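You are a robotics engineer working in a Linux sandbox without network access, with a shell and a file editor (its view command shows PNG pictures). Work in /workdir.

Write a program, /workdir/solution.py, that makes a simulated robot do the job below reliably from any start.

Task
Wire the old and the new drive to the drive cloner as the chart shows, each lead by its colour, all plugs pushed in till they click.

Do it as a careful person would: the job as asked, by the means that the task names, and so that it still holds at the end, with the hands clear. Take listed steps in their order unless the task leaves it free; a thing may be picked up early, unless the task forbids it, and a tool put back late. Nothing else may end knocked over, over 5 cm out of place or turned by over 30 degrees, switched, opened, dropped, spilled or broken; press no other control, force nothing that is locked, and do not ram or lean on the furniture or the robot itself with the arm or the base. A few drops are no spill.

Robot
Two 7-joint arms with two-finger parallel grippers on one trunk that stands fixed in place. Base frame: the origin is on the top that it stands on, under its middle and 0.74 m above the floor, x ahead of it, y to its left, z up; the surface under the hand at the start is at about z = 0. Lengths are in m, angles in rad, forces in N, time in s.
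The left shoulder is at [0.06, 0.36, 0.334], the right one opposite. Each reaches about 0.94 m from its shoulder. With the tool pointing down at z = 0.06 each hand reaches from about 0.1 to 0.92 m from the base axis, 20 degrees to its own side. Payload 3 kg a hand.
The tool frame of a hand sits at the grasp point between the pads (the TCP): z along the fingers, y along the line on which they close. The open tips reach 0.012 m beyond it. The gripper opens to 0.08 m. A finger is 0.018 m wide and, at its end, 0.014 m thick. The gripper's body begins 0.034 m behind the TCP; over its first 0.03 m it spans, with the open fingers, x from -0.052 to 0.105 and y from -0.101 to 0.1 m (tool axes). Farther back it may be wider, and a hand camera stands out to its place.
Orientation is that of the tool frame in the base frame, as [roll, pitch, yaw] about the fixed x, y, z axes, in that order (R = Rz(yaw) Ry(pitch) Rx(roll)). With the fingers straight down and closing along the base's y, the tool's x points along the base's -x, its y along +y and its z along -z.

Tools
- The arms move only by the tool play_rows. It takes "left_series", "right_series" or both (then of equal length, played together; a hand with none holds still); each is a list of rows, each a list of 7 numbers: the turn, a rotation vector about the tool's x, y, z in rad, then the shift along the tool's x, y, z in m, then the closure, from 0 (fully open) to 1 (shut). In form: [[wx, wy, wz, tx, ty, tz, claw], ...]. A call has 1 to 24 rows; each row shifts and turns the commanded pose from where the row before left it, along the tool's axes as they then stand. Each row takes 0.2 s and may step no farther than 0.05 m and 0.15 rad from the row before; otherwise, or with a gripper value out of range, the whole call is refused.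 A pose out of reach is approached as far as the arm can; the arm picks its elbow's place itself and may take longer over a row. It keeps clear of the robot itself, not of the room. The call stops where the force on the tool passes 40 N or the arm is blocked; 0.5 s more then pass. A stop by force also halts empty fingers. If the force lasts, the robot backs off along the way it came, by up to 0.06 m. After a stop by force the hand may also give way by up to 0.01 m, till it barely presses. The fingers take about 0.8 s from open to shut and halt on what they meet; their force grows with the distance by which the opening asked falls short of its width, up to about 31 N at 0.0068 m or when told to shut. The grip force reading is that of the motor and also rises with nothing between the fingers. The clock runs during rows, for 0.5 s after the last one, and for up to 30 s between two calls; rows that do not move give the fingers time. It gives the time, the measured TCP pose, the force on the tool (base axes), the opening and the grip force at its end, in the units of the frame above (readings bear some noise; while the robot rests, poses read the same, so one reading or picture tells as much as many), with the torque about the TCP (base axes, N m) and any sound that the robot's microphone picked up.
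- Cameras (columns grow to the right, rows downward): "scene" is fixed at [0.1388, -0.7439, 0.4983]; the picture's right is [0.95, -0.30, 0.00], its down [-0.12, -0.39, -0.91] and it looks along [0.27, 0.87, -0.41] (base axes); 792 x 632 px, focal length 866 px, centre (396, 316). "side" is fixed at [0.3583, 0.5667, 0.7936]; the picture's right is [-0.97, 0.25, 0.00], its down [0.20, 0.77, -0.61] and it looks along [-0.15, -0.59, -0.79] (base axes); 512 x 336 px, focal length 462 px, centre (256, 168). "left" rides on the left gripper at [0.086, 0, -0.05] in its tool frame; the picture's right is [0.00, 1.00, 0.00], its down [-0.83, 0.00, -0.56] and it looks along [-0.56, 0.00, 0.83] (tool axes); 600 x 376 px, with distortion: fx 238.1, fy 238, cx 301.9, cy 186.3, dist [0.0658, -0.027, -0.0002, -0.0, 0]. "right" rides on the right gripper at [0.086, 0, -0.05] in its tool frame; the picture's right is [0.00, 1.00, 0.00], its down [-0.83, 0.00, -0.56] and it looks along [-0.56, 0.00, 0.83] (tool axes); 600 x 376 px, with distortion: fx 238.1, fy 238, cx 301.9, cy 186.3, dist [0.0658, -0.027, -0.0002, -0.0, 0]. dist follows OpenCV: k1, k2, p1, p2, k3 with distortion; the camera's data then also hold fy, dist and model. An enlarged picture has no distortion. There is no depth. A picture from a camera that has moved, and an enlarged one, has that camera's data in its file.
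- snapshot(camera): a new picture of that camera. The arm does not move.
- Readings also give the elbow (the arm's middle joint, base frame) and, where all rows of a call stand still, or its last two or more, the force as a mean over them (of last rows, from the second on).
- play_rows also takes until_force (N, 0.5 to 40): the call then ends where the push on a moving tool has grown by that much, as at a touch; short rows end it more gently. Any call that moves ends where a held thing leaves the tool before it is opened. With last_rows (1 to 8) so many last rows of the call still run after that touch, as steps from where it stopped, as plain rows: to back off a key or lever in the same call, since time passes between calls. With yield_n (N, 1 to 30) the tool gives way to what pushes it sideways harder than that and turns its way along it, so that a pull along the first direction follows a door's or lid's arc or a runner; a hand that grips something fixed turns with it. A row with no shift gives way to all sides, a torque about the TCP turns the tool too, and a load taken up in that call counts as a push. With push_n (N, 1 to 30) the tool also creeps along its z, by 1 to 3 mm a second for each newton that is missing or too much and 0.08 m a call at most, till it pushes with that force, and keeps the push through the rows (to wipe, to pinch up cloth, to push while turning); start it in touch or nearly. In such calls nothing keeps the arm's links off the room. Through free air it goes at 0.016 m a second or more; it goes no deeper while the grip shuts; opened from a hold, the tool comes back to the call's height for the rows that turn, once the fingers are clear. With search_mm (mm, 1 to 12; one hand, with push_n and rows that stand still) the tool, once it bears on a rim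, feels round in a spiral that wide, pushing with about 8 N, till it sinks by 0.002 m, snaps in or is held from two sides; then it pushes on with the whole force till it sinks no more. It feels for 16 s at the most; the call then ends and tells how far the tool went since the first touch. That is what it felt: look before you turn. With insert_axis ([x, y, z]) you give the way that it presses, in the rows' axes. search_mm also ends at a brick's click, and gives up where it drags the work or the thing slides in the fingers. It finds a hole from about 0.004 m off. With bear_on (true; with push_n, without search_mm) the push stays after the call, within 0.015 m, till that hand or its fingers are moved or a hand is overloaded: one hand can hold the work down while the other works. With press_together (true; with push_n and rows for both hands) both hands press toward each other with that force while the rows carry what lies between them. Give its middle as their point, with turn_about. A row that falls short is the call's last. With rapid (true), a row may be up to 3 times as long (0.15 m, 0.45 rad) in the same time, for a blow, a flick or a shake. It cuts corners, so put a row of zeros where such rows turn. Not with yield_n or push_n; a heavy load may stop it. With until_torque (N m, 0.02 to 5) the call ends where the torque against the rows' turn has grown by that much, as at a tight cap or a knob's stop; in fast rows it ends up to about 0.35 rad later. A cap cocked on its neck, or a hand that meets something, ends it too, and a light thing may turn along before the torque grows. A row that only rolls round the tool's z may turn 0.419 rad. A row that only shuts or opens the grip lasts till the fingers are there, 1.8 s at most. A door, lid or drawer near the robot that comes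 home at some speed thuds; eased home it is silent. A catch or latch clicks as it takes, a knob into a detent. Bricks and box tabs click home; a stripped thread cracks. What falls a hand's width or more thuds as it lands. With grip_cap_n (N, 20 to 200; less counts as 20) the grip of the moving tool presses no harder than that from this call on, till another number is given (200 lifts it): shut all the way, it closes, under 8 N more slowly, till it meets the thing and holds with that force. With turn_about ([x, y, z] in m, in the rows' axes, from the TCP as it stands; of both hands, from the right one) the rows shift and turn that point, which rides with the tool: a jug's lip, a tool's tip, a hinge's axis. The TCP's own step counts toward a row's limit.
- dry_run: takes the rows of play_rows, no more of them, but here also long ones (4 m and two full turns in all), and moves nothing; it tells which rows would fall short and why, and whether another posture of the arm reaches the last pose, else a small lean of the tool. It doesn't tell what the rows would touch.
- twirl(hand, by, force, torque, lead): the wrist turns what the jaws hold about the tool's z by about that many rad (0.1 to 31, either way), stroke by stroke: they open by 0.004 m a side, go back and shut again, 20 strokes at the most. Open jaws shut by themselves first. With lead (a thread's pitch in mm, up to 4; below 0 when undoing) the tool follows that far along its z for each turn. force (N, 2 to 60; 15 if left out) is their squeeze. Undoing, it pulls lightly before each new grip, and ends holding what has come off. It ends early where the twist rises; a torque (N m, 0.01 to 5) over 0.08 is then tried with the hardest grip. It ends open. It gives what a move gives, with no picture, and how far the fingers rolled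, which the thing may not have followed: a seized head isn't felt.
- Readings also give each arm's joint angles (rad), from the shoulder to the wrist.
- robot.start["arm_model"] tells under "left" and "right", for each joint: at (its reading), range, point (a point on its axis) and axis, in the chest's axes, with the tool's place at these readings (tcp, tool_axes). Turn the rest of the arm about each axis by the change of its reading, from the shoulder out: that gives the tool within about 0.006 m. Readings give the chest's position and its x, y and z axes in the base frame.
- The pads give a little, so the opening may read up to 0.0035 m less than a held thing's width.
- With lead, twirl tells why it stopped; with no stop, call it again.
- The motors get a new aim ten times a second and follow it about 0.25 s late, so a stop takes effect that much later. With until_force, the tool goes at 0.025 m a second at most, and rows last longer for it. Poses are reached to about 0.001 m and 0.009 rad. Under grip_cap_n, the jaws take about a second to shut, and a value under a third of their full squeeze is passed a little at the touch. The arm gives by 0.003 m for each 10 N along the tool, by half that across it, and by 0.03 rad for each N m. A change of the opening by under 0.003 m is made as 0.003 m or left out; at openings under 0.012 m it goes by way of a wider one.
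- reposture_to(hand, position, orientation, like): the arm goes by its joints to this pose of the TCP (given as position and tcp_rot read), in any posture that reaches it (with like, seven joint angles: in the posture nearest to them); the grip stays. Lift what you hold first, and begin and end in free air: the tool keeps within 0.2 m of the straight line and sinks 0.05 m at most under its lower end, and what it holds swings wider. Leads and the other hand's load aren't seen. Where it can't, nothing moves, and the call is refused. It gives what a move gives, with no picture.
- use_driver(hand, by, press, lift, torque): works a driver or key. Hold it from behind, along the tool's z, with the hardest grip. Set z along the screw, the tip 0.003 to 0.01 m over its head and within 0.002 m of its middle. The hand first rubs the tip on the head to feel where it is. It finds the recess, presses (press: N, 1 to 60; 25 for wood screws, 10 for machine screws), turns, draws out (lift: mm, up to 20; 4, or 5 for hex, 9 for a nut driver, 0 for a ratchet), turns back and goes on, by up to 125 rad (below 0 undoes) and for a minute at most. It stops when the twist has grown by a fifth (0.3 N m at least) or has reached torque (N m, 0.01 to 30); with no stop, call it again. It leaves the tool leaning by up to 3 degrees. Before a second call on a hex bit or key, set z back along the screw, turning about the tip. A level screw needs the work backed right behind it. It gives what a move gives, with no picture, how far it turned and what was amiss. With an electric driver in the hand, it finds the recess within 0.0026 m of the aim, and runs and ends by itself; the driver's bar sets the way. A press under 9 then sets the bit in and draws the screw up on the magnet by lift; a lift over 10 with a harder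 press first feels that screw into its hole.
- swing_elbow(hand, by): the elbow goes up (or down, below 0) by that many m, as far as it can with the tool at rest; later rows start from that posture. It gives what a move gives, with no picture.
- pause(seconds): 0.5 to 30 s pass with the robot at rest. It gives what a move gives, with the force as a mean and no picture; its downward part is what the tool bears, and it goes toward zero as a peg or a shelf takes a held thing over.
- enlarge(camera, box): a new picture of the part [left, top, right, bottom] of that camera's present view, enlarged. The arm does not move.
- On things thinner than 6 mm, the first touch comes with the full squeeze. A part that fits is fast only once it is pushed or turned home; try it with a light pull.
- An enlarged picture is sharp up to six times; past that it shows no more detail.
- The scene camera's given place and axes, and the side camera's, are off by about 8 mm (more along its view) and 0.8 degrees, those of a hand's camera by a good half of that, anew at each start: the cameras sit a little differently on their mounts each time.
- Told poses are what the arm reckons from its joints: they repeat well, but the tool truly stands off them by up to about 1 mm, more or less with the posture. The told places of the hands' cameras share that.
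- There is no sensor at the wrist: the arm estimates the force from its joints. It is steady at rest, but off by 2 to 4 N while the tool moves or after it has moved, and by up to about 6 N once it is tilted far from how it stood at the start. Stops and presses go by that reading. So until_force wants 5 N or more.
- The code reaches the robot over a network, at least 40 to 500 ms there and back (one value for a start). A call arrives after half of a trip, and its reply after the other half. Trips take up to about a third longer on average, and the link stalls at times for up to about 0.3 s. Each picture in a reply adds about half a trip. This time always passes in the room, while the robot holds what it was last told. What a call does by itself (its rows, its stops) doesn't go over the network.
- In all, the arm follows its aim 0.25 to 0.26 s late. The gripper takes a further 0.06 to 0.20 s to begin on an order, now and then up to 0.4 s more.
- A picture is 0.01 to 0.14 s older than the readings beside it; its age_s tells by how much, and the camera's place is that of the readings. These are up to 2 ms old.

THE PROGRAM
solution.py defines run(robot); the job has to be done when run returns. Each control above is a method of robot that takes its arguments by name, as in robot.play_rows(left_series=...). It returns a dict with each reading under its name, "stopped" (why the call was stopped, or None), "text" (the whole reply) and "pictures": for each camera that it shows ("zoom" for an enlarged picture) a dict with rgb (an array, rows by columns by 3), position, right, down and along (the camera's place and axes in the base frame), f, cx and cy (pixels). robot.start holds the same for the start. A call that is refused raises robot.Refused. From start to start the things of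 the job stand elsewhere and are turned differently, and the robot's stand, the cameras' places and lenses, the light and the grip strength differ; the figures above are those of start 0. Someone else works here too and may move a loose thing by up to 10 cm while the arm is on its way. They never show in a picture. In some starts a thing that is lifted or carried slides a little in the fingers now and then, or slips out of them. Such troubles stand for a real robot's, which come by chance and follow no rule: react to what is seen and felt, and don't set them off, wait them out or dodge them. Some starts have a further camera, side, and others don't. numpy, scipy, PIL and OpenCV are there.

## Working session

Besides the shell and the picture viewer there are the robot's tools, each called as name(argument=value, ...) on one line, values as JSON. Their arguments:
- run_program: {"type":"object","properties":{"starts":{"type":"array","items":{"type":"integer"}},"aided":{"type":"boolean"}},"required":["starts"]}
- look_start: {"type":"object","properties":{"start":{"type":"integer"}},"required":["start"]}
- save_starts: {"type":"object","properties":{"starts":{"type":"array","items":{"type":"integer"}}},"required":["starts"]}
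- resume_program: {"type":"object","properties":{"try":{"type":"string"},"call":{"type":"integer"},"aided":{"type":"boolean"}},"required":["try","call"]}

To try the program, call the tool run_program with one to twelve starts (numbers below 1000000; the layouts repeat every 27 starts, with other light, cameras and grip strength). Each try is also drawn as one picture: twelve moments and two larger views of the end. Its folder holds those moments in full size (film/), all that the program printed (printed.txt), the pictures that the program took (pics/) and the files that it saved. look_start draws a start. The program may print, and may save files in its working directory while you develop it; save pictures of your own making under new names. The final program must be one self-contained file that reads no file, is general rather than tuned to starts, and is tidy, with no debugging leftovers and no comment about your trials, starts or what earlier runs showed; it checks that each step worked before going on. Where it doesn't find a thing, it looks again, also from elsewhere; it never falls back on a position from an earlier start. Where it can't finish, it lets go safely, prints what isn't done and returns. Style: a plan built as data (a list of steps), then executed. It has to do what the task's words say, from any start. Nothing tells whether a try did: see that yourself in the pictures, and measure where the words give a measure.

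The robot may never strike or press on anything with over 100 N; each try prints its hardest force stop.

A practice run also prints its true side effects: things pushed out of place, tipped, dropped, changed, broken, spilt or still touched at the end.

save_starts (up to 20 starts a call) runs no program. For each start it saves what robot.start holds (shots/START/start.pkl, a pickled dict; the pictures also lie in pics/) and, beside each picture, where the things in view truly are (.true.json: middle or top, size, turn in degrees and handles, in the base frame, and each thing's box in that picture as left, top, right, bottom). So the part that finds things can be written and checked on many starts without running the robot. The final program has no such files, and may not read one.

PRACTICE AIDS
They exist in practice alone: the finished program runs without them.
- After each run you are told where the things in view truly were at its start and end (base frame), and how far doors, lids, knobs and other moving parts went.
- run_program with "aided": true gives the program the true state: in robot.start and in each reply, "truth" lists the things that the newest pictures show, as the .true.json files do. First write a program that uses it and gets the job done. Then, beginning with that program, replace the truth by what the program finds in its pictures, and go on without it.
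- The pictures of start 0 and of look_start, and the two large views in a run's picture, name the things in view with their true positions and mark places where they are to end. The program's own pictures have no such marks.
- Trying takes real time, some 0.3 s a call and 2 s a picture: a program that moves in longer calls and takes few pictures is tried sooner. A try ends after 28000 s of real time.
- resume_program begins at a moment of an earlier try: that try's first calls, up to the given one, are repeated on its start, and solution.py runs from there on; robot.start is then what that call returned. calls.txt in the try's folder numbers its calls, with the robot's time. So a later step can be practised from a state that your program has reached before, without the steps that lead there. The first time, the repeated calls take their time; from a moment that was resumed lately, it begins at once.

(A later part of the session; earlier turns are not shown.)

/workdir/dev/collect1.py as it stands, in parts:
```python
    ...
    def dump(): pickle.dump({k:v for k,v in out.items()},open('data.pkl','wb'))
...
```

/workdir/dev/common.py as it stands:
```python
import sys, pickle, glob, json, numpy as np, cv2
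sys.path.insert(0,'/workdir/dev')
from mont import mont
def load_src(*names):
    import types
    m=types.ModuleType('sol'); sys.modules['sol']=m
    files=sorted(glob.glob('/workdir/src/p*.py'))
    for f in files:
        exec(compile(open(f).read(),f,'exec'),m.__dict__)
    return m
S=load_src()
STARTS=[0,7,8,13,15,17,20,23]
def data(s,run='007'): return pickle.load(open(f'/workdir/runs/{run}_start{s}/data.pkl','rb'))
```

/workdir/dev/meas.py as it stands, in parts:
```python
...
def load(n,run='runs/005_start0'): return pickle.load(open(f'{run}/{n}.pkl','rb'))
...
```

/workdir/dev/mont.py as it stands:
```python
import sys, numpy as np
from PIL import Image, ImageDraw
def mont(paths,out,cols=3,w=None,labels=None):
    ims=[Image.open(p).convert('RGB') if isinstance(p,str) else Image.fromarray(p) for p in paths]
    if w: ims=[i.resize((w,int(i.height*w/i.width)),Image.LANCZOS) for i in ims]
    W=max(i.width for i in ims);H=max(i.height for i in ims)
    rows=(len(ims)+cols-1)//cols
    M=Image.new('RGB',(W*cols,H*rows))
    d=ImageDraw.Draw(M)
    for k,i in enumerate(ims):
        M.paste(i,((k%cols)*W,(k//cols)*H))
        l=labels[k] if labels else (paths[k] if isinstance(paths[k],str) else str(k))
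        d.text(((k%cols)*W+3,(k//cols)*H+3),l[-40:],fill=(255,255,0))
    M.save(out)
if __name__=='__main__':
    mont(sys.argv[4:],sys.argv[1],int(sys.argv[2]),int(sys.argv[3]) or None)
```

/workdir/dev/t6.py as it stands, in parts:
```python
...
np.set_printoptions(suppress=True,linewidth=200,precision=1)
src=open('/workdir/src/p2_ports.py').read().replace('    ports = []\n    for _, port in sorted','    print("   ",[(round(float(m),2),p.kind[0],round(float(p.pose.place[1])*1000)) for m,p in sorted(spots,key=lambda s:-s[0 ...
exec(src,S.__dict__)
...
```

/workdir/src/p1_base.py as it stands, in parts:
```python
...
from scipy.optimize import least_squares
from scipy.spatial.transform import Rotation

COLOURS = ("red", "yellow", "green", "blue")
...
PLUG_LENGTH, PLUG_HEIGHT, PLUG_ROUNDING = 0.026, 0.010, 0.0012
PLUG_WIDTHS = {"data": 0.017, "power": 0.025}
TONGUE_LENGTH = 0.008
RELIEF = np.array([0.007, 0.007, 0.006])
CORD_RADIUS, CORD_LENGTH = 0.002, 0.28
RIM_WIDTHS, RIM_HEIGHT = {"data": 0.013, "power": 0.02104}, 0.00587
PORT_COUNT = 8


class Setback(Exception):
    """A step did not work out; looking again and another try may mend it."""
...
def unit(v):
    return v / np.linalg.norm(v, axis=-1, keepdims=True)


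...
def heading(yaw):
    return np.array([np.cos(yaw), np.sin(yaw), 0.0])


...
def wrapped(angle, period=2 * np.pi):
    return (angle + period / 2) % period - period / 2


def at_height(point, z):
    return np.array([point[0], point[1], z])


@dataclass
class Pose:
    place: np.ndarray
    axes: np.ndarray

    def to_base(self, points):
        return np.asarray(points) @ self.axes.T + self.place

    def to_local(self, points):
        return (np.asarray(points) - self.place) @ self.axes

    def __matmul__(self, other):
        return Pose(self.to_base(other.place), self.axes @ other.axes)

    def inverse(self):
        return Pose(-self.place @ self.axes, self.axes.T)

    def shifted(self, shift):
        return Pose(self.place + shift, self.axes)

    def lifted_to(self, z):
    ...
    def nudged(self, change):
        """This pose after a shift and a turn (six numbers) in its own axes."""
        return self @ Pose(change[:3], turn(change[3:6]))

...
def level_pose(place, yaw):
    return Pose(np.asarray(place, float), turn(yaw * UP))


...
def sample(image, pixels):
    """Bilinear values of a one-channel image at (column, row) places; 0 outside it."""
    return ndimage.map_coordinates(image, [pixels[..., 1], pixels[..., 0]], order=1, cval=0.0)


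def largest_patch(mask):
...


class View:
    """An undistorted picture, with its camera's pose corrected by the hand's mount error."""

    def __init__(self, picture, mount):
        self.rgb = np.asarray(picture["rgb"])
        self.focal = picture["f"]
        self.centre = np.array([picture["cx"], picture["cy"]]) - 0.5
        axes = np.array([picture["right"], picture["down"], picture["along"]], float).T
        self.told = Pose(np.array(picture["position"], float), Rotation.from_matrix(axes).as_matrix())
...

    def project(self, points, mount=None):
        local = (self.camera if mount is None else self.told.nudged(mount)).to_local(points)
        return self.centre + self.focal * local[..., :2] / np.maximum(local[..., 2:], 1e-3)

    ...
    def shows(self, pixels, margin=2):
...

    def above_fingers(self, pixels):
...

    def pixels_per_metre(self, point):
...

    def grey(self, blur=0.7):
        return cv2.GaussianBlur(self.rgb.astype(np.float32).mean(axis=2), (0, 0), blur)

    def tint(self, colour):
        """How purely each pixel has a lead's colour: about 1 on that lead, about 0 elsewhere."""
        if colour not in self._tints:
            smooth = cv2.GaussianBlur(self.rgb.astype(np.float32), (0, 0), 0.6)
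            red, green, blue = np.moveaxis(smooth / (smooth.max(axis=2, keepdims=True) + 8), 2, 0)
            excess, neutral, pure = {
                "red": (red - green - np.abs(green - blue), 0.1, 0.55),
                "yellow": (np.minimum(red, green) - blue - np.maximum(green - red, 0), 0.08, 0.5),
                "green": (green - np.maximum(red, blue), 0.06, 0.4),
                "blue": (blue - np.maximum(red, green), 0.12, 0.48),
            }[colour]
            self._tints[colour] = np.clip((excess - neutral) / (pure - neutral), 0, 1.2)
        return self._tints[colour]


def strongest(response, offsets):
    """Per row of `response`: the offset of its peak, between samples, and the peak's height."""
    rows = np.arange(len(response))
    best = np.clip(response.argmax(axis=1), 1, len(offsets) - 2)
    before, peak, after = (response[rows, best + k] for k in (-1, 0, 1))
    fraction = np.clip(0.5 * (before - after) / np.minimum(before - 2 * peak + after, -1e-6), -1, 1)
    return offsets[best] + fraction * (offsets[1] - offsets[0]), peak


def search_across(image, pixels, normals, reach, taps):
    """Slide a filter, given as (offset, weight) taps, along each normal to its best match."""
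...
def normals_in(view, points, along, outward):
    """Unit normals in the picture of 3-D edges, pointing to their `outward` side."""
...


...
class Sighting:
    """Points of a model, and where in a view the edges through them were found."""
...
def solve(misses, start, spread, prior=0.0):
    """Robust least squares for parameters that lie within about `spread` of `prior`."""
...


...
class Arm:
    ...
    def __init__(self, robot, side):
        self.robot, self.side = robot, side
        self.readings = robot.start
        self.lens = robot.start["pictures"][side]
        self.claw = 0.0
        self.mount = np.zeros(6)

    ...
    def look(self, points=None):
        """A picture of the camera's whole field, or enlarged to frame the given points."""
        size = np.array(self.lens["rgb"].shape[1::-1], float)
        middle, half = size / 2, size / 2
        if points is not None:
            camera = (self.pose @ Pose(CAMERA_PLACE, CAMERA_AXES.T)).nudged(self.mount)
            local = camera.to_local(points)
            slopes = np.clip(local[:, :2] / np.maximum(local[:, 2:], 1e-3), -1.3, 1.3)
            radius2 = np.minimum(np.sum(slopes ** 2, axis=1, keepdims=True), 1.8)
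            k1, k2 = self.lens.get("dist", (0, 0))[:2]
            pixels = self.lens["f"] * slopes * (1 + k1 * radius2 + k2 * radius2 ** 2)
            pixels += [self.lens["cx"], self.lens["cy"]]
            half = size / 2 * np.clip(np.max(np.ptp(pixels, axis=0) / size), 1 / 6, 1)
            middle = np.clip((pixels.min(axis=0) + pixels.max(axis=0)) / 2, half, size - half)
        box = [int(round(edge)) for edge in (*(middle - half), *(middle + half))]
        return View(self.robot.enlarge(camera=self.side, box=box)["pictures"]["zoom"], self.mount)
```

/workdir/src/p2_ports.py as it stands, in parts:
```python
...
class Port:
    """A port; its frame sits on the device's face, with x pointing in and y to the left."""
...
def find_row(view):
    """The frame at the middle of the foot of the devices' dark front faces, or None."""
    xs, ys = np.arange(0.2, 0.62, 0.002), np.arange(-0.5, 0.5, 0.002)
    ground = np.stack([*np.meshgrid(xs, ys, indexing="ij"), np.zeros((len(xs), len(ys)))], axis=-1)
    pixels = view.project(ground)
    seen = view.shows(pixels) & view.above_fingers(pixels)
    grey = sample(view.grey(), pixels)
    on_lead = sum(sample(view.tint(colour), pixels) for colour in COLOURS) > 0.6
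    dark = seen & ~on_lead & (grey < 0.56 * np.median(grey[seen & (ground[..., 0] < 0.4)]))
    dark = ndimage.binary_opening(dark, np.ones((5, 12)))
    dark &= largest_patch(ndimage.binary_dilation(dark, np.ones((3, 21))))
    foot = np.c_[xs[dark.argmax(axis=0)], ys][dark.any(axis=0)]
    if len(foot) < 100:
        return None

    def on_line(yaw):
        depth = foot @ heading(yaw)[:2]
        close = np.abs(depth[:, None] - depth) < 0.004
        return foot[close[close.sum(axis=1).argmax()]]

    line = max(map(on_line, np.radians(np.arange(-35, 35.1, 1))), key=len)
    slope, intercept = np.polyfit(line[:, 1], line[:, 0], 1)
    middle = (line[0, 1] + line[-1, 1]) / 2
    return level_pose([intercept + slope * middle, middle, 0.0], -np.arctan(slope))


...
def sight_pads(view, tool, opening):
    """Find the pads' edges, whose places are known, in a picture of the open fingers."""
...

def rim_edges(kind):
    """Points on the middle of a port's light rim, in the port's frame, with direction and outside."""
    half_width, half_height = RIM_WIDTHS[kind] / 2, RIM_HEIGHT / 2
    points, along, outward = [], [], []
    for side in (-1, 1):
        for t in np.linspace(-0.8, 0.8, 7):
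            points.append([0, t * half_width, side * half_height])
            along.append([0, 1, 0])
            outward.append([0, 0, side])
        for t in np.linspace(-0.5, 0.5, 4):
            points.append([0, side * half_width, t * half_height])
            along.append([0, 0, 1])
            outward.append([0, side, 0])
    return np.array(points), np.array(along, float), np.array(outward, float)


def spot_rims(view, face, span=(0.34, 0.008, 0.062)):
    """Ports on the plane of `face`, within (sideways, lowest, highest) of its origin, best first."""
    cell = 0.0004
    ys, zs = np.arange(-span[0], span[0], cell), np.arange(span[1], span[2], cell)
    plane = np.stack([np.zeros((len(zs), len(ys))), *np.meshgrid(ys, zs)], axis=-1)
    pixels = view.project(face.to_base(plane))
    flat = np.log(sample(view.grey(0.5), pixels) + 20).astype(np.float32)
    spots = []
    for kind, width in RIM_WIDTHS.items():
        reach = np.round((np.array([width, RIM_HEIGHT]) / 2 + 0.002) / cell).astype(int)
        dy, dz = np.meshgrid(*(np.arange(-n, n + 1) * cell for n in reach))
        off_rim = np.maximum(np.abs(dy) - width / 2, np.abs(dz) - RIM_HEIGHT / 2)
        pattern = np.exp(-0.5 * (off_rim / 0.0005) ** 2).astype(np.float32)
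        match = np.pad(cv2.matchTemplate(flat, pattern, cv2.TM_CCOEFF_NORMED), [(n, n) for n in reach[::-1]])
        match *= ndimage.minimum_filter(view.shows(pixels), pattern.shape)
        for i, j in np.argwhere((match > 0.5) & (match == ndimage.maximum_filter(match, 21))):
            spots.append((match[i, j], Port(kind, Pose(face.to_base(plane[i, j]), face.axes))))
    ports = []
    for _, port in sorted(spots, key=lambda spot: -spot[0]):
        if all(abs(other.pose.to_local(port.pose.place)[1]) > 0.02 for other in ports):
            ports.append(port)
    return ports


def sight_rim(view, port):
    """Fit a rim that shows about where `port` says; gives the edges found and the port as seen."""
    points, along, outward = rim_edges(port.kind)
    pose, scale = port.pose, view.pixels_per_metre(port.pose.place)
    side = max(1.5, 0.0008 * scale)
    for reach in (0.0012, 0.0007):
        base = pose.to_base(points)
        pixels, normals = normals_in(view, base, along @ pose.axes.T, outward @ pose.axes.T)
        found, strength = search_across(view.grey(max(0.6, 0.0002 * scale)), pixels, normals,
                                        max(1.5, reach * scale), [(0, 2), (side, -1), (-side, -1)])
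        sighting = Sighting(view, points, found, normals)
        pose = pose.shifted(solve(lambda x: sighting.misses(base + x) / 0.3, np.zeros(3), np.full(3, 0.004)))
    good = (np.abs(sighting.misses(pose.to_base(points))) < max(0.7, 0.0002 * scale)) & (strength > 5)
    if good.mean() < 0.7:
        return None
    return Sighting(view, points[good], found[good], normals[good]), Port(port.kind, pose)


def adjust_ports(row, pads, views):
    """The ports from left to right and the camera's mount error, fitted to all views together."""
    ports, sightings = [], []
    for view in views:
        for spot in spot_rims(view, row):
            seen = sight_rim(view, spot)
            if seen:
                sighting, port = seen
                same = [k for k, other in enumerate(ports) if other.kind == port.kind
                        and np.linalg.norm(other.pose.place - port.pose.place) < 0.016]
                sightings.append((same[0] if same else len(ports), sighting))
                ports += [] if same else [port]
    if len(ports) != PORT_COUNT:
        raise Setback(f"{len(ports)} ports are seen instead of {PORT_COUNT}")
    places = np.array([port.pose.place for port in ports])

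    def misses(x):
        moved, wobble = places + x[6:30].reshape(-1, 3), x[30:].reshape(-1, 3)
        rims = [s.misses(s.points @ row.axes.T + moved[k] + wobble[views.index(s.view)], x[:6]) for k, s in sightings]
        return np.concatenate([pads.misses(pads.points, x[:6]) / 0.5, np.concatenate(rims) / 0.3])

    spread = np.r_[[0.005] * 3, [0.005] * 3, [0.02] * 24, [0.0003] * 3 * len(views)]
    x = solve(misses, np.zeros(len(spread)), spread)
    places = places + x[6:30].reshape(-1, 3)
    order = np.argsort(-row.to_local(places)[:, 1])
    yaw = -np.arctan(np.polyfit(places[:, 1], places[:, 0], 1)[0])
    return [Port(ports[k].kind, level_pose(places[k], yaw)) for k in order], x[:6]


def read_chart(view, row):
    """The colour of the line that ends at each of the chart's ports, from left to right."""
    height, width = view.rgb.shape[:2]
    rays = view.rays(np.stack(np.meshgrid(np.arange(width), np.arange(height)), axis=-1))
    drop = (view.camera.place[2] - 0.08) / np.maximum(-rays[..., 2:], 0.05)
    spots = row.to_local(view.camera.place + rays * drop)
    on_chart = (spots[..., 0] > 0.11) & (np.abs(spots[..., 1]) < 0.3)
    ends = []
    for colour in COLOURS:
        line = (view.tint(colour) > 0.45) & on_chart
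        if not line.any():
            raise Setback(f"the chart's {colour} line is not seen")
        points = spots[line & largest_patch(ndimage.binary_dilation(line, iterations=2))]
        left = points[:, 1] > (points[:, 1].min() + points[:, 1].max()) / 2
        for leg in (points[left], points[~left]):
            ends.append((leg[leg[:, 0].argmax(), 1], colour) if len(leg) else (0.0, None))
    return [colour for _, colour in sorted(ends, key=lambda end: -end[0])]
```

```bash
cd /workdir && python - <<'EOF'
s=open('src/p1_base.py').read()
old=s[s.index('class View:'):s.index('    def project(self')]
new='''@dataclass
class Calibration:
    """How a camera truly sits on its hand (a shift and a turn), and its white balance."""
    mount: np.ndarray = field(default_factory=lambda: np.zeros(6))
    gains: np.ndarray = field(default_factory=lambda: np.ones(3))


class View:
    """An undistorted picture, corrected by its camera's calibration."""

    def __init__(self, picture, calibration):
        self.rgb = (np.asarray(picture["rgb"]) * calibration.gains).astype(np.float32)
        self.focal = picture["f"]
        self.centre = np.array([picture["cx"], picture["cy"]]) - 0.5
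        axes = np.array([picture["right"], picture["down"], picture["along"]], float).T
        self.told = Pose(np.array(picture["position"], float), Rotation.from_matrix(axes).as_matrix())
        self.camera = self.told.nudged(calibration.mount)
        self._tints = {}

'''
s=s.replace(old,new)
s=s.replace('self.rgb.astype(np.float32).mean(axis=2)','self.rgb.mean(axis=2)')
old=s[s.index('    def tint(self'):s.index('def strongest')]
new='''    def tint(self, colour):
        """How purely each pixel has a lead's colour: about 1 on that lead, about 0 elsewhere."""
        if colour not in self._tints:
            smooth = cv2.GaussianBlur(self.rgb, (0, 0), 0.6)
            red, green, blue = np.moveaxis(smooth / (smooth.max(axis=2, keepdims=True) + 25), 2, 0)
            excess, neutral, pure = {
                "red": (red - green - np.abs(green - blue), 0.05, 0.5),
                "yellow": (np.minimum(red, green) - blue - np.maximum(green - red, 0), 0.05, 0.52),
                "green": (green - np.maximum(red, blue), 0.04, 0.34),
                "blue": (blue - np.maximum(red, green), 0.08, 0.42),
            }[colour]
            self._tints[colour] = np.clip((excess - neutral) / (pure - neutral), 0, 1)
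        return self._tints[colour]

    def other_tints(self, colour=None):
        return np.max([self.tint(other) for other in COLOURS if other != colour], axis=0)


'''
s=s.replace(old,new)
s=s.replace('self.mount = np.zeros(6)','self.calibration = Calibration()').replace('.nudged(self.mount)','.nudged(self.calibration.mount)').replace('["zoom"], self.mount)','["zoom"], self.calibration)')
open('src/p1_base.py','w').write(s)

s=open('src/p2_ports.py').read()
s=s.replace('on_lead = sum(sample(view.tint(colour), pixels) for colour in COLOURS) > 0.6','on_lead = sample(view.other_tints(), pixels) > 0.6')
s=s.replace('''def rim_edges(kind):''','''def white_balance(pads):
    """Channel gains that make the light fingers beside the pads a neutral grey."""
    beside = (pads.found + 5 * pads.normals).round().astype(int)
    columns, rows = beside[pads.view.shows(beside)].T
    colours = pads.view.rgb[rows, columns]
    return np.clip(np.median(colours[:, 1:2] / np.maximum(colours, 1), axis=0), 0.85, 1.15)


def rim_edges(kind):''')
old=s[s.index('def spot_rims'):s.index('def adjust_ports')]
new='''def sight_rim(view, port):
    """Fit a rim that shows about where `port` says: the edges found, and the port as seen."""
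    points, along, outward = rim_edges(port.kind)
    pose, scale = port.pose, view.pixels_per_metre(port.pose.place)
    side, grey = max(1.5, 0.0008 * scale), view.grey(max(0.6, 0.0002 * scale))
    for reach in (0.0012, 0.0007):
        base = pose.to_base(points)
        pixels, normals = normals_in(view, base, along @ pose.axes.T, outward @ pose.axes.T)
        found, strength = search_across(grey, pixels, normals, max(1.5, reach * scale),
                                        [(0, 2), (side, -1), (-side, -1)])
        sighting = Sighting(view, points, found, normals)
        pose = pose.shifted(solve(lambda x: sighting.misses(base + x) / 0.3, np.zeros(3), np.full(3, 0.004)))
    good = (np.abs(sighting.misses(pose.to_base(points))) < max(0.7, 0.0002 * scale)) & (strength > 5)
    return Sighting(view, points[good], found[good], normals[good]), Port(port.kind, pose)


def find_rims(view, face, span):
    """Sightings of the ports on the plane of `face`, within (sideways, lowest, highest) of its origin."""
    cell = 0.0004
    ys, zs = np.arange(-span[0], span[0], cell), np.arange(span[1], span[2], cell)
    plane = np.stack([np.zeros((len(zs), len(ys))), *np.meshgrid(ys, zs)], axis=-1)
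    pixels = view.project(face.to_base(plane))
    flat = np.log(sample(view.grey(0.5), pixels) + 20).astype(np.float32)
    candidates = []
    for kind, width in RIM_WIDTHS.items():
        reach = np.round((np.array([width, RIM_HEIGHT]) / 2 + 0.002) / cell).astype(int)
        dy, dz = np.meshgrid(*(np.arange(-n, n + 1) * cell for n in reach))
        off_rim = np.maximum(np.abs(dy) - width / 2, np.abs(dz) - RIM_HEIGHT / 2)
        pattern = np.exp(-0.5 * (off_rim / 0.0005) ** 2).astype(np.float32)
        match = np.pad(cv2.matchTemplate(flat, pattern, cv2.TM_CCOEFF_NORMED), [(n, n) for n in reach[::-1]])
        match *= ndimage.minimum_filter(view.shows(pixels), pattern.shape)
        for i, j in np.argwhere((match > 0.47) & (match == ndimage.maximum_filter(match, 15))):
            sighting, port = sight_rim(view, Port(kind, Pose(face.to_base(plane[i, j]), face.axes)))
            share = len(sighting.points) / len(rim_edges(kind)[0])
            if share > 0.88:
                candidates.append((share + match[i, j], sighting, port))
    rims = []
    for _, sighting, port in sorted(candidates, key=lambda candidate: -candidate[0]):
        if all(abs(other.pose.to_local(port.pose.place)[1]) > 0.02 for _, other in rims):
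            rims.append((sighting, port))
    return rims


'''
s=s.replace(old,new)
old=s[s.index('    for view in views:\n        for spot'):s.index('    if len(ports) != PORT_COUNT')]
new='''    for view in views:
        for sighting, port in find_rims(view, row, (0.34, 0.008, 0.062)):
            same = [k for k, other in enumerate(ports) if other.kind == port.kind
                    and np.linalg.norm(other.pose.place - port.pose.place) < 0.016]
            sightings.append((same[0] if same else len(ports), sighting))
            ports += [] if same else [port]
'''
s=s.replace(old,new)
old=s[s.index('def read_chart'):]
new='''def chart_lines(view, row):
    """Per colour, the pixels of the largest patch that lies beyond the devices."""
    lines = {}
    for colour in COLOURS:
        marked = view.tint(colour) > 0.35
        rays = view.rays(np.argwhere(marked)[:, ::-1])
        drop = (view.camera.place[2] - DEVICE_HEIGHT) / np.maximum(-rays[:, 2:], 0.05)
        spots = row.to_local(view.camera.place + rays * drop)
        marked[marked] = (spots[:, 0] > 0.11) & (np.abs(spots[:, 1]) < 0.3)
        if not marked.any():
            raise Setback(f"the chart's {colour} line is not seen")
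        lines[colour] = np.argwhere(marked & largest_patch(ndimage.binary_dilation(marked, iterations=3)))[:, ::-1]
    return lines


def read_chart(lines):
    """The colour of the line that ends at each of the chart's ports, from left to right."""
    ends = []
    for colour, pixels in lines.items():
        left = pixels[:, 0] >= (pixels[:, 0].min() + pixels[:, 0].max()) / 2
        ends += [(leg[leg[:, 1].argmax(), 0], colour) for leg in (pixels[left], pixels[~left]) if len(leg)]
    return [colour for _, colour in sorted(ends, reverse=True)]


'''
s=s.replace(old,new)
open('src/p2_ports.py','w').write(s)
s=open('src/p1_base.py').read()
s=s.replace('PORT_COUNT = 8\n','PORT_COUNT, DEVICE_HEIGHT = 8, 0.077\n').replace('from scipy.spatial.transform','from scipy.spatial import cKDTree\nfrom scipy.spatial.transform')
open('src/p1_base.py','w').write(s)
EOF
cat > src/p3_leads.py <<'EOF'
# ---------------------------------------------------------------- plugs and cords

@dataclass
class Plug:
    colour: str
    kind: str
    pose: Pose
    match: float = 0.0

    @property
    def half(self):
        return np.array([PLUG_LENGTH, PLUG_WIDTHS[self.kind], PLUG_HEIGHT]) / 2

    @property
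    def tail(self):
        """Where the cord leaves the plug."""
        return self.pose.to_base([-PLUG_LENGTH / 2 - RELIEF[0], 0.0, 0.0])

    def at(self, pose):
        return Plug(self.colour, self.kind, pose, self.match)


def lines_cross_box(eye, points, centre, half):
    with np.errstate(divide="ignore", invalid="ignore"):
        bounds = (centre - eye + np.array([-half, half])[:, None]) / (points - eye)
    return bounds.min(axis=0).max(axis=1) < bounds.max(axis=0).min(axis=1)


def outline(plug, eye):
    """Plug-frame points on the outline of body and relief from `eye`, with direction and outside."""
    ahead, rear = np.eye(3)[0], PLUG_LENGTH / 2
    boxes = [(np.zeros(3), plug.half, PLUG_ROUNDING),
             (-(rear + RELIEF[0] / 2) * ahead, RELIEF / 2, 0.0),
             (-(rear + RELIEF[0] + 0.01) * ahead, np.array([0.01, CORD_RADIUS, CORD_RADIUS]), 0.0),
             ((rear + TONGUE_LENGTH / 2) * ahead, np.array([TONGUE_LENGTH / 2, plug.half[1] - 0.0025, 0.0023]), 0.0)]
    edges = []
    for index, (centre, half, rounding) in enumerate(boxes[:2]):
        for along, first, second in product(np.eye(3), (-1, 1), (-1, 1)):
            faces = first * np.roll(along, 1), second * np.roll(along, 2)
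            if sum((eye - centre) @ face > half @ np.abs(face) for face in faces) != 1:
                continue
            reach = (half - rounding) @ along
            steps = np.linspace(-0.85, 0.85, int(reach / 0.001) + 1)[:, None]
            points = centre + sum(faces) * (half - rounding) + steps * reach * along
            outward = unit(np.cross(along, points - eye))
            outward *= np.sign(outward @ sum(faces))[:, None]
            points = points + rounding * outward
            free = ~np.any([lines_cross_box(eye, points, box[0], box[1] + 0.0004)
                            for k, box in enumerate(boxes) if k != index], axis=0)
            edges.append(np.stack([points, np.tile(along, (len(points), 1)), outward])[:, free])
    return np.concatenate(edges, axis=1)


def fit_plug(views, plug, spread, reaches=(0.004, 0.002, 0.001)):
    """The plug moved so that its outline fits the views, with the share of the outline that does."""
    change, fitting = np.zeros(6), []
    for reach in reaches:
        pose, sightings, count = plug.pose.nudged(change), [], 0
        for view in views:
            scale = view.pixels_per_metre(pose.place)
            points, along, outward = outline(plug, pose.to_local(view.camera.place))
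            pixels, normals = normals_in(view, pose.to_base(points), along @ pose.axes.T, outward @ pose.axes.T)
            gap = max(1.2, 0.0002 * scale)
            found, strength = search_across(view.tint(plug.colour), pixels, normals, max(2.0, reach * scale),
                                            [(-gap, 1), (gap, -1)])
            visible = view.shows(pixels, 4) & (sample(view.other_tints(plug.colour), pixels - gap * normals) < 0.5)
            good = visible & view.shows(found, 4) & (strength > 0.25)
            sightings.append((Sighting(view, points[good], found[good], normals[good]), max(0.4, 0.00015 * scale)))
            count += max(visible.sum(), 0.6 * len(points)) if visible.any() else 0

        def misses(x):
            moved = plug.pose.nudged(x)
            return np.concatenate([s.misses(moved.to_base(s.points)) / noise for s, noise in sightings])

        change = solve(misses, change, spread)
        fitting = np.abs(misses(change)) < 2.5
    return Plug(plug.colour, plug.kind, plug.pose.nudged(change), np.sum(fitting) / max(count, 1))


def point_cloud(views, colour):
    """Places on one lead: each of its pixels is given the height at which the other views agree."""
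    heights, clouds = np.arange(-0.008, 0.066, 0.002), []
    support = [np.maximum(view.tint(colour), 0.5 * view.other_tints(colour)) + 0.02 for view in views]
    for view in views:
        pixels = np.argwhere(view.tint(colour) > 0.45)[:, ::-1]
        rays = view.rays(pixels)
        usable = view.above_fingers(pixels) & (rays[:, 2] < -0.3)
        pixels, rays = pixels[usable], rays[usable]
        places = view.camera.place + rays[:, None] * ((heights - view.camera.place[2]) / rays[:, 2:])[..., None]
        agreement, witnesses = np.ones(places.shape[:2]), np.zeros(places.shape[:2])
        for other, image in zip(views, support):
            if other is not view:
                there = other.project(places)
                seen = other.shows(there) & other.above_fingers(there)
                agreement *= np.where(seen, sample(image, there), 1.0)
                witnesses += seen
        agreement = agreement ** (1 / np.maximum(witnesses, 1)) * (witnesses > 0) * (1 - 2 * np.abs(heights))
        volume = np.zeros((*view.rgb.shape[:2], len(heights)), np.float32)
        volume[pixels[:, 1], pixels[:, 0]] = agreement
        pooled = cv2.GaussianBlur(volume, (0, 0), 2.5)[pixels[:, 1], pixels[:, 0]]
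        weights = np.maximum(pooled - 0.85 * pooled.max(axis=1, keepdims=True), 0) + 1e-12
        weights *= np.abs(heights - heights[pooled.argmax(axis=1), None]) < 0.015
        weights /= weights.sum(axis=1, keepdims=True)
        clouds.append(np.sum(places * weights[..., None], axis=1)[np.sum(agreement * weights, axis=1) > 0.3])
    return np.concatenate(clouds)


def spot_plugs(cloud, others, colour, kind):
    """Rough guesses at a lead's plugs, from the shape that its cloud has from above; best first."""
    cell, reach = 0.0015, 24
    corner = cloud[:, :2].min(axis=0) - reach * cell
    edges = [np.arange(low, high + reach * cell, cell) for low, high in zip(corner, cloud[:, :2].max(axis=0))]
    own, covered = (cv2.morphologyEx((np.histogramdd(points[:, :2], edges)[0] > 0).astype(np.float32),
                                     cv2.MORPH_CLOSE, np.ones((3, 3))) for points in (cloud, others))
    top = own - (1 - own) * (1 - covered)
    offsets = np.stack(np.meshgrid(*[np.arange(-reach, reach + 1) * cell] * 2, indexing="ij"), axis=-1)
    yaws, scores = np.radians(np.arange(-180, 180, 10)), []
    for yaw in yaws:
        x, y = offsets @ heading(yaw)[:2], np.abs(offsets @ heading(yaw + np.pi / 2)[:2])
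        outside = np.maximum(np.abs(x) - PLUG_LENGTH / 2, y - PLUG_WIDTHS[kind] / 2)
        tail = (x < -PLUG_LENGTH / 2 - 0.002) & (x > -PLUG_LENGTH / 2 - 0.016)
        parts = [(outside < -0.0005, 0.5), (tail & (y < 0.003), 0.2),
                 ((outside > 0.002) & (outside < 0.006) & ~(tail & (y < 0.007)), -0.3)]
        scores.append(cv2.filter2D(top, -1, sum(weight * part / part.sum() for part, weight in parts)))
    best, guesses = np.max(scores, axis=0), []
    while best.max() > 0.25 and len(guesses) < 4:
        i, j = np.unravel_index(best.argmax(), best.shape)
        place = corner + (np.array([i, j]) + 0.5) * cell
        near = cloud[np.argsort(np.linalg.norm(cloud[:, :2] - place, axis=1))[:150]]
        z = max(np.median(near[:, 2]), PLUG_HEIGHT / 2)
        guesses.append(Plug(colour, kind, level_pose([*place, z], yaws[np.argmax([s[i, j] for s in scores])])))
        best[max(i - 10, 0):i + 11, max(j - 10, 0):j + 11] = 0
    return guesses


def trace_cord(plug, cloud, length=0.13, step=0.005):
    """Points along a plug's cord, a step apart, from where it leaves the plug."""
    trace, direction, gaps = [plug.tail], -plug.pose.axes[:, 0], 0
    while len(trace) * step < length and gaps < 4:
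        offsets = (cloud - trace[-1] - 1.4 * step * direction) * [1, 1, 0.5]
        near = cloud[np.linalg.norm(offsets, axis=1) < 0.0055]
        gaps = 0 if len(near) > 8 else gaps + 1
        if not gaps:
            direction = unit(0.3 * direction + 0.7 * unit(near.mean(axis=0) - trace[-1]))
        trace.append(trace[-1] + step * direction)
    return np.array(trace[:len(trace) - gaps])


class Scene:
    """The leads as a set of views shows them: a cloud of points and up to two plugs for each."""

    def __init__(self, views, row, kinds):
        self.views, self.kinds, self.clouds, self._plugs = views, kinds, {}, {}
        for colour in COLOURS:
            cloud = point_cloud(views, colour)
            local = row.to_local(cloud)
            self.clouds[colour] = cloud[(local[:, 0] < 0) & (local[:, 0] > -0.45) & (np.abs(local[:, 1]) < 0.5)]

    def points(self, without=None):
        return np.concatenate([cloud for colour, cloud in self.clouds.items() if colour != without])

    def plugs(self, colour):
        if colour not in self._plugs:
            cloud, found = self.clouds[colour], []
            spread = np.array([0.005, 0.005, 0.004, 0.25, 0.2, 0.3])
            for guess in spot_plugs(cloud, self.points(colour), colour, self.kinds[colour]) if len(cloud) else []:
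                plug = fit_plug(self.views, guess, spread)
                if plug.match > 0.5 and all(np.linalg.norm(plug.pose.place - p.pose.place) > 0.009 for p in found):
                    found.append(plug)
            self._plugs[colour] = sorted(found, key=lambda plug: -plug.match)[:2]
        return self._plugs[colour]


EOF
cat > dev/t4.py <<'EOF'
from common import *
import time
np.set_printoptions(suppress=True,linewidth=200,precision=1)
res={}
for s in STARTS[:-1]:
  for side in ('left','right'):
    d=data(s); z=S.Calibration()
    r=S.find_row(S.View(d[side+'top'],z)); t0=time.time()
    pic,pl,ax,op=d[side+'pads']
    try:
        pads=S.sight_pads(S.View(pic,z),S.Pose(pl,ax),op)
        views=[S.View(p,z) for p in d[side+'ports']]
        ports,mount=S.adjust_ports(r,pads,views)
    except S.Setback as e:
        print(s,side,r.place.round(3)*1000,'SETBACK',e); continue
    cal=S.Calibration(mount,S.white_balance(pads))
    P=np.array([p.pose.place for p in ports])*1000
    res[s,side]=(mount,cal.gains,[(p.kind,p.pose.place,p.pose.yaw) for p in ports])
    print(s,side,'mount',mount[:3]*1000,''.join(p.kind[0] for p in ports),'t%.1f'%(time.time()-t0),(100/cal.gains).round(),''.join(c[0] for c in S.read_chart(S.chart_lines(S.View(d[side+'chart'],cal),r))))
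pickle.dump(res,open('dev/cal7.pkl','wb'))
EOF
python dev/t4.py
cat >> dev/common.py <<'EOF'
KINDS=dict(red='data',blue='data',yellow='power',green='power')
def truth(s):
    out={}
    for f in glob.glob(f'/workdir/shots/{s}/pics/*.true.json'):
        j=json.load(open(f))
        for t in (j if isinstance(j,list) else j.get('things',j)): out[t['name']]=t
    return out
def draw_plug(im,view,plug,k=1,col=(255,255,255)):
    pts,_,_=S.outline(plug,plug.pose.to_local(view.camera.place))
    for p in view.project(plug.pose.to_base(pts)): cv2.circle(im,tuple(np.round(((p+.5)*k-.5)*16).astype(int).tolist()),12,col,-1,cv2.LINE_AA,4)
def to8(view,k=1):
    im=np.clip(view.rgb,0,255).astype(np.uint8)
    return cv2.resize(im,None,fx=k,fy=k,interpolation=cv2.INTER_CUBIC) if k!=1 else im.copy()
def topmap(scene,x0=0.03,x1=0.47,y0=-0.48,y1=0.48,res=0.0016,traces=True):
    im=np.full((int((x1-x0)/res),int((y1-y0)/res),3),40,np.uint8)
    P=lambda p:(int((p[1]-y0)/res),int((p[0]-x0)/res))
    C=dict(red=(1,.1,.1),yellow=(1,1,0),green=(0,1,0),blue=(.2,.4,1))
    allp=[(p[2],c,p) for c,cl in scene.clouds.items() for p in cl]
    for z,c,p in sorted(allp,key=lambda a:a[0]):
        j,i=P(p)
        if 0<=i<im.shape[0] and 0<=j<im.shape[1]:
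            w=np.clip((z-0.006)/0.04,0,1); im[i,j]=(np.array(C[c])*(150+105*min(1,3*w))*(1-w)+255*w)
    for c in scene.clouds:
        for pl in scene.plugs(c):
            h=pl.half; q=pl.pose.to_base(np.array([[1,1,0],[1.6,0,0],[1,-1,0],[-1,-1,0],[-1,1,0]])*h)
            cv2.polylines(im,[np.array([P(p) for p in q])],True,(255,255,255),1)
            if traces:
                for p in S.trace_cord(pl,scene.clouds[c]): cv2.circle(im,P(p),0,(255,0,255),-1)
    return im
EOF
cat dev/truths.py
```

```text
0 left mount [-0.8  4.2  4.8] dppddppd t0.7 [101. 100. 100.] ryyrbbgg
0 right mount [3.  6.2 2.3] dppddppd t0.7 [104. 100.  97.] ryyrbggb
7 left mount [-3.  -0.3 -6.1] dppddppd t0.7 [101. 100. 102.] ryyrbggb
7 right mount [-4.   5.4 -1.7] dppddppd t0.6 [ 98. 100. 103.] ryyrbgbg
8 left mount [0.5 0.3 3.3] dppddppd t0.8 [100. 100. 100.] ryyrbggb
8 right mount [-2.5 -1.6 -1.3] dppddppd t0.6 [103. 100.  98.] ryyrggbb
13 left mount [ 0.5 -5.9 -2.1] dppddppd t0.7 [ 94. 100. 104.] ryyrbbgg
13 right mount [-5.6  2.9 -0.6] dppddppd t0.7 [ 94. 100. 106.] ryyrbggb
15 left mount [ 8.9 -0.8 -6.5] dppddppd t0.7 [101. 100.  98.] ryyrbgbg
15 right mount [ 0.3  0.3 -5.7] dppddppd t0.7 [ 95. 100. 102.] ryyrbbgg
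17 left [419. -49.   0.] SETBACK 7 ports are seen instead of 8
17 right mount [2.4 3.1 7.9] dppddppd t0.7 [102. 100.  98.] ryyrbggb
20 left mount [ 4.5 -2.2 -0.8] dppddppd t0.6 [103. 100.  93.] ryyrbbgg
20 right mount [  1.4   0.4 -13.5] dppddppd t0.7 [101. 100.  94.] ryyrbgbg
import json,glob,pickle,numpy as np
for s in range(27):
    th={}
    for f in glob.glob(f'shots/{s}/pics/*.true.json'):
        for t in json.load(open(f))['things']:
            th[(t['name'],tuple(t['centre']))]=t
    d=pickle.load(open(f'shots/{s}/start.pkl','rb'))
    print(s,list(d['pictures']),d['left_position'],d['right_position'],d['chest position'], d['pictures']['left']['f'])
    print('   ',' | '.join(f"{k[0].split()[0][:3]} {t['centre'][0]:.3f},{t['centre'][1]:.3f},{t['centre'][2]:.3f} y{t.get('yaw')} t{t.get('tilt')}" for k,t in sorted(th.items()) if 'lead' not in k[0]))
```

```bash
cd /workdir && cat >> dev/common.py <<'EOF'
def truth(s):
    th={}
    for f in glob.glob(f'/workdir/shots/{s}/pics/*.true.json'):
        for t in json.load(open(f))['things']:
            if 'plug' in t['name']: th[(t['name'],tuple(t['centre']))]=t
    return list(th.values())
EOF
cat > dev/t8.py <<'EOF'
from common import *
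import time
np.set_printoptions(suppress=True,linewidth=200,precision=1)
cal=pickle.load(open('dev/cal7.pkl','rb'))
ims=[];lab=[]
for (s,side),(mount,gains,ports) in cal.items():
    d=data(s); c=S.Calibration(mount,gains)
    row=S.level_pose(S.at_height(np.mean([p[1] for p in ports],axis=0),0),ports[0][2])
    t0=time.time()
    sc=S.Scene([S.View(p,c) for p in d[side+'survey']],row,KINDS); t1=time.time()
    out=[]
    T=truth(s)
    for col in S.COLOURS:
        for p in sc.plugs(col):
            ts=[t for t in T if t['name'].startswith(col)]
            t=min(ts,key=lambda t:np.linalg.norm(np.array(t['centre'])-p.pose.place)) if ts else None
            if t is None: continue
            e=(p.pose.place-t['centre'])*1000
            out.append('%s %.2f [%.0f %.0f %.0f] %.0f'%(col[0],p.match,*e,np.degrees(S.wrapped(p.pose.yaw-np.radians(t['yaw']+90)))))
    print(s,side[0],'%.1f %.1f'%(t1-t0,time.time()-t1),' | '.join(out))
    ims.append(topmap(sc)); lab.append(f'{s}{side}')
mont(ims,'dev/m1.png',3,None,lab)
EOF
python dev/t8.py
```

```text
0 l 0.7 0.8 r 0.98 [-1 -0 0] 0 | r 0.95 [-1 -1 -0] -0 | y 0.99 [-1 -0 2] -0 | y 0.97 [-0 -0 1] -0 | g 0.97 [-0 -1 1] 0 | g 0.96 [-1 -0 2] 1 | b 0.98 [-0 -0 2] 1 | b 0.95 [-1 1 3] 9
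0 r 0.8 0.9 r 0.99 [-2 0 -2] 2 | r 0.55 [-67 -621 -5] -42 | y 0.99 [-1 -1 -0] -1 | y 0.92 [-1 -1 -1] 1 | g 0.99 [-1 -1 0] -0 | g 0.98 [-1 -1 -1] 1 | b 0.98 [-0 -1 1] 0 | b 0.97 [-0 -1 1] -0
7 l 0.6 0.9 r 0.99 [-1 2 2] 1 | r 0.99 [-1 1 2] 0 | y 0.99 [-1 1 1] 1 | y 0.94 [-1 1 -0] 1 | g 0.96 [-1 2 -2] -0 | g 0.93 [-0 1 -1] 1 | b 0.98 [-1 1 -2] 0 | b 0.95 [-1 2 -1] -2
7 r 0.7 1.0 r 0.99 [-1 1 2] 2 | y 0.98 [-1 1 2] 0 | y 0.86 [-1 1 3] 1 | g 0.96 [-1 2 1] 0 | g 0.96 [-1 2 2] -0 | b 0.98 [-1 2 1] 1 | b 0.97 [-0 2 -0] 0
8 l 0.7 0.8 r 1.00 [-1 1 0] 0 | r 0.98 [-1 1 -1] -0 | y 0.99 [-1 2 0] -1 | y 0.93 [-1 2 -1] 1 | g 0.94 [-0 1 -2] 0 | g 0.91 [0 1 -3] -1 | b 0.90 [0 0 -2] -1 | b 0.89 [-0 0 -1] 1
8 r 0.8 1.0 r 0.99 [-0 -1 2] -1 | r 0.98 [0 -1 2] -1 | y 0.96 [-0 0 2] -1 | y 0.90 [0 -0 2] 0 | g 0.99 [0 0 2] -0 | g 0.97 [0 -0 2] -0 | b 0.95 [0 -1 2] 1 | b 0.91 [-0 -0 2] -0
13 l 0.7 0.9 r 0.95 [-2 1 1] -1 | r 0.95 [-1 1 1] -0 | y 0.99 [-3 1 1] 0 | y 0.99 [-3 1 1] -0 | g 0.96 [-2 1 1] 1 | g 0.94 [-2 1 1] 1 | b 0.96 [-4 1 -1] -0 | b 0.96 [-3 2 1] -0
13 r 0.8 0.9 r 0.99 [-1 -0 1] -1 | r 0.97 [-1 -1 0] -1 | y 0.99 [-1 -0 0] -0 | y 0.97 [-2 -0 -0] 1 | g 0.97 [-0 -0 -0] 1 | g 0.93 [-1 -1 -0] 1 | b 0.97 [-1 -0 -0] -1 | b 0.95 [-1 -0 -1] 0
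15 l 0.7 0.9 r 0.93 [0 -0 0] 0 | r 0.92 [-0 0 -1] -0 | y 0.96 [-0 1 0] 0 | y 0.91 [-1 1 1] -0 | g 0.96 [-1 0 0] -1 | g 0.96 [-0 1 0] 1 | b 0.99 [-0 0 2] -2 | b 0.88 [-1 0 0] -2
15 r 0.8 1.0 r 0.99 [-0 -1 2] 1 | y 0.95 [-1 0 1] -0 | y 0.89 [-1 1 2] 0 | g 0.98 [-0 0 1] 0 | g 0.97 [-1 -1 1] -0 | b 0.94 [-1 -0 0] -1 | b 0.92 [-1 -0 -1] -1
17 r 0.9 1.0 r 0.99 [-1 0 1] 1 | y 0.99 [-1 0 2] -1 | y 0.99 [-1 -0 2] -0 | g 0.99 [-0 1 2] 1 | g 0.99 [-1 1 2] -0 | b 0.99 [-1 1 1] -1 | b 0.94 [-1 1 1] 1
20 l 0.7 0.8 r 0.98 [-0 1 1] -0 | r 0.93 [-1 1 2] -0 | y 0.98 [-1 1 1] -0 | y 0.84 [-0 2 2] 0 | g 0.99 [0 0 -0] 0 | g 0.99 [-0 1 0] 0 | b 0.99 [-0 -2 -2] 2
20 r 0.8 1.0 r 0.96 [1 -0 1] -1 | y 0.98 [0 1 1] -1 | y 0.90 [-0 0 1] -1 | g 1.00 [1 -0 1] 0 | g 0.99 [1 1 1] 1 | b 0.95 [0 -0 0] 0 | b 0.95 [1 1 1] 1
```

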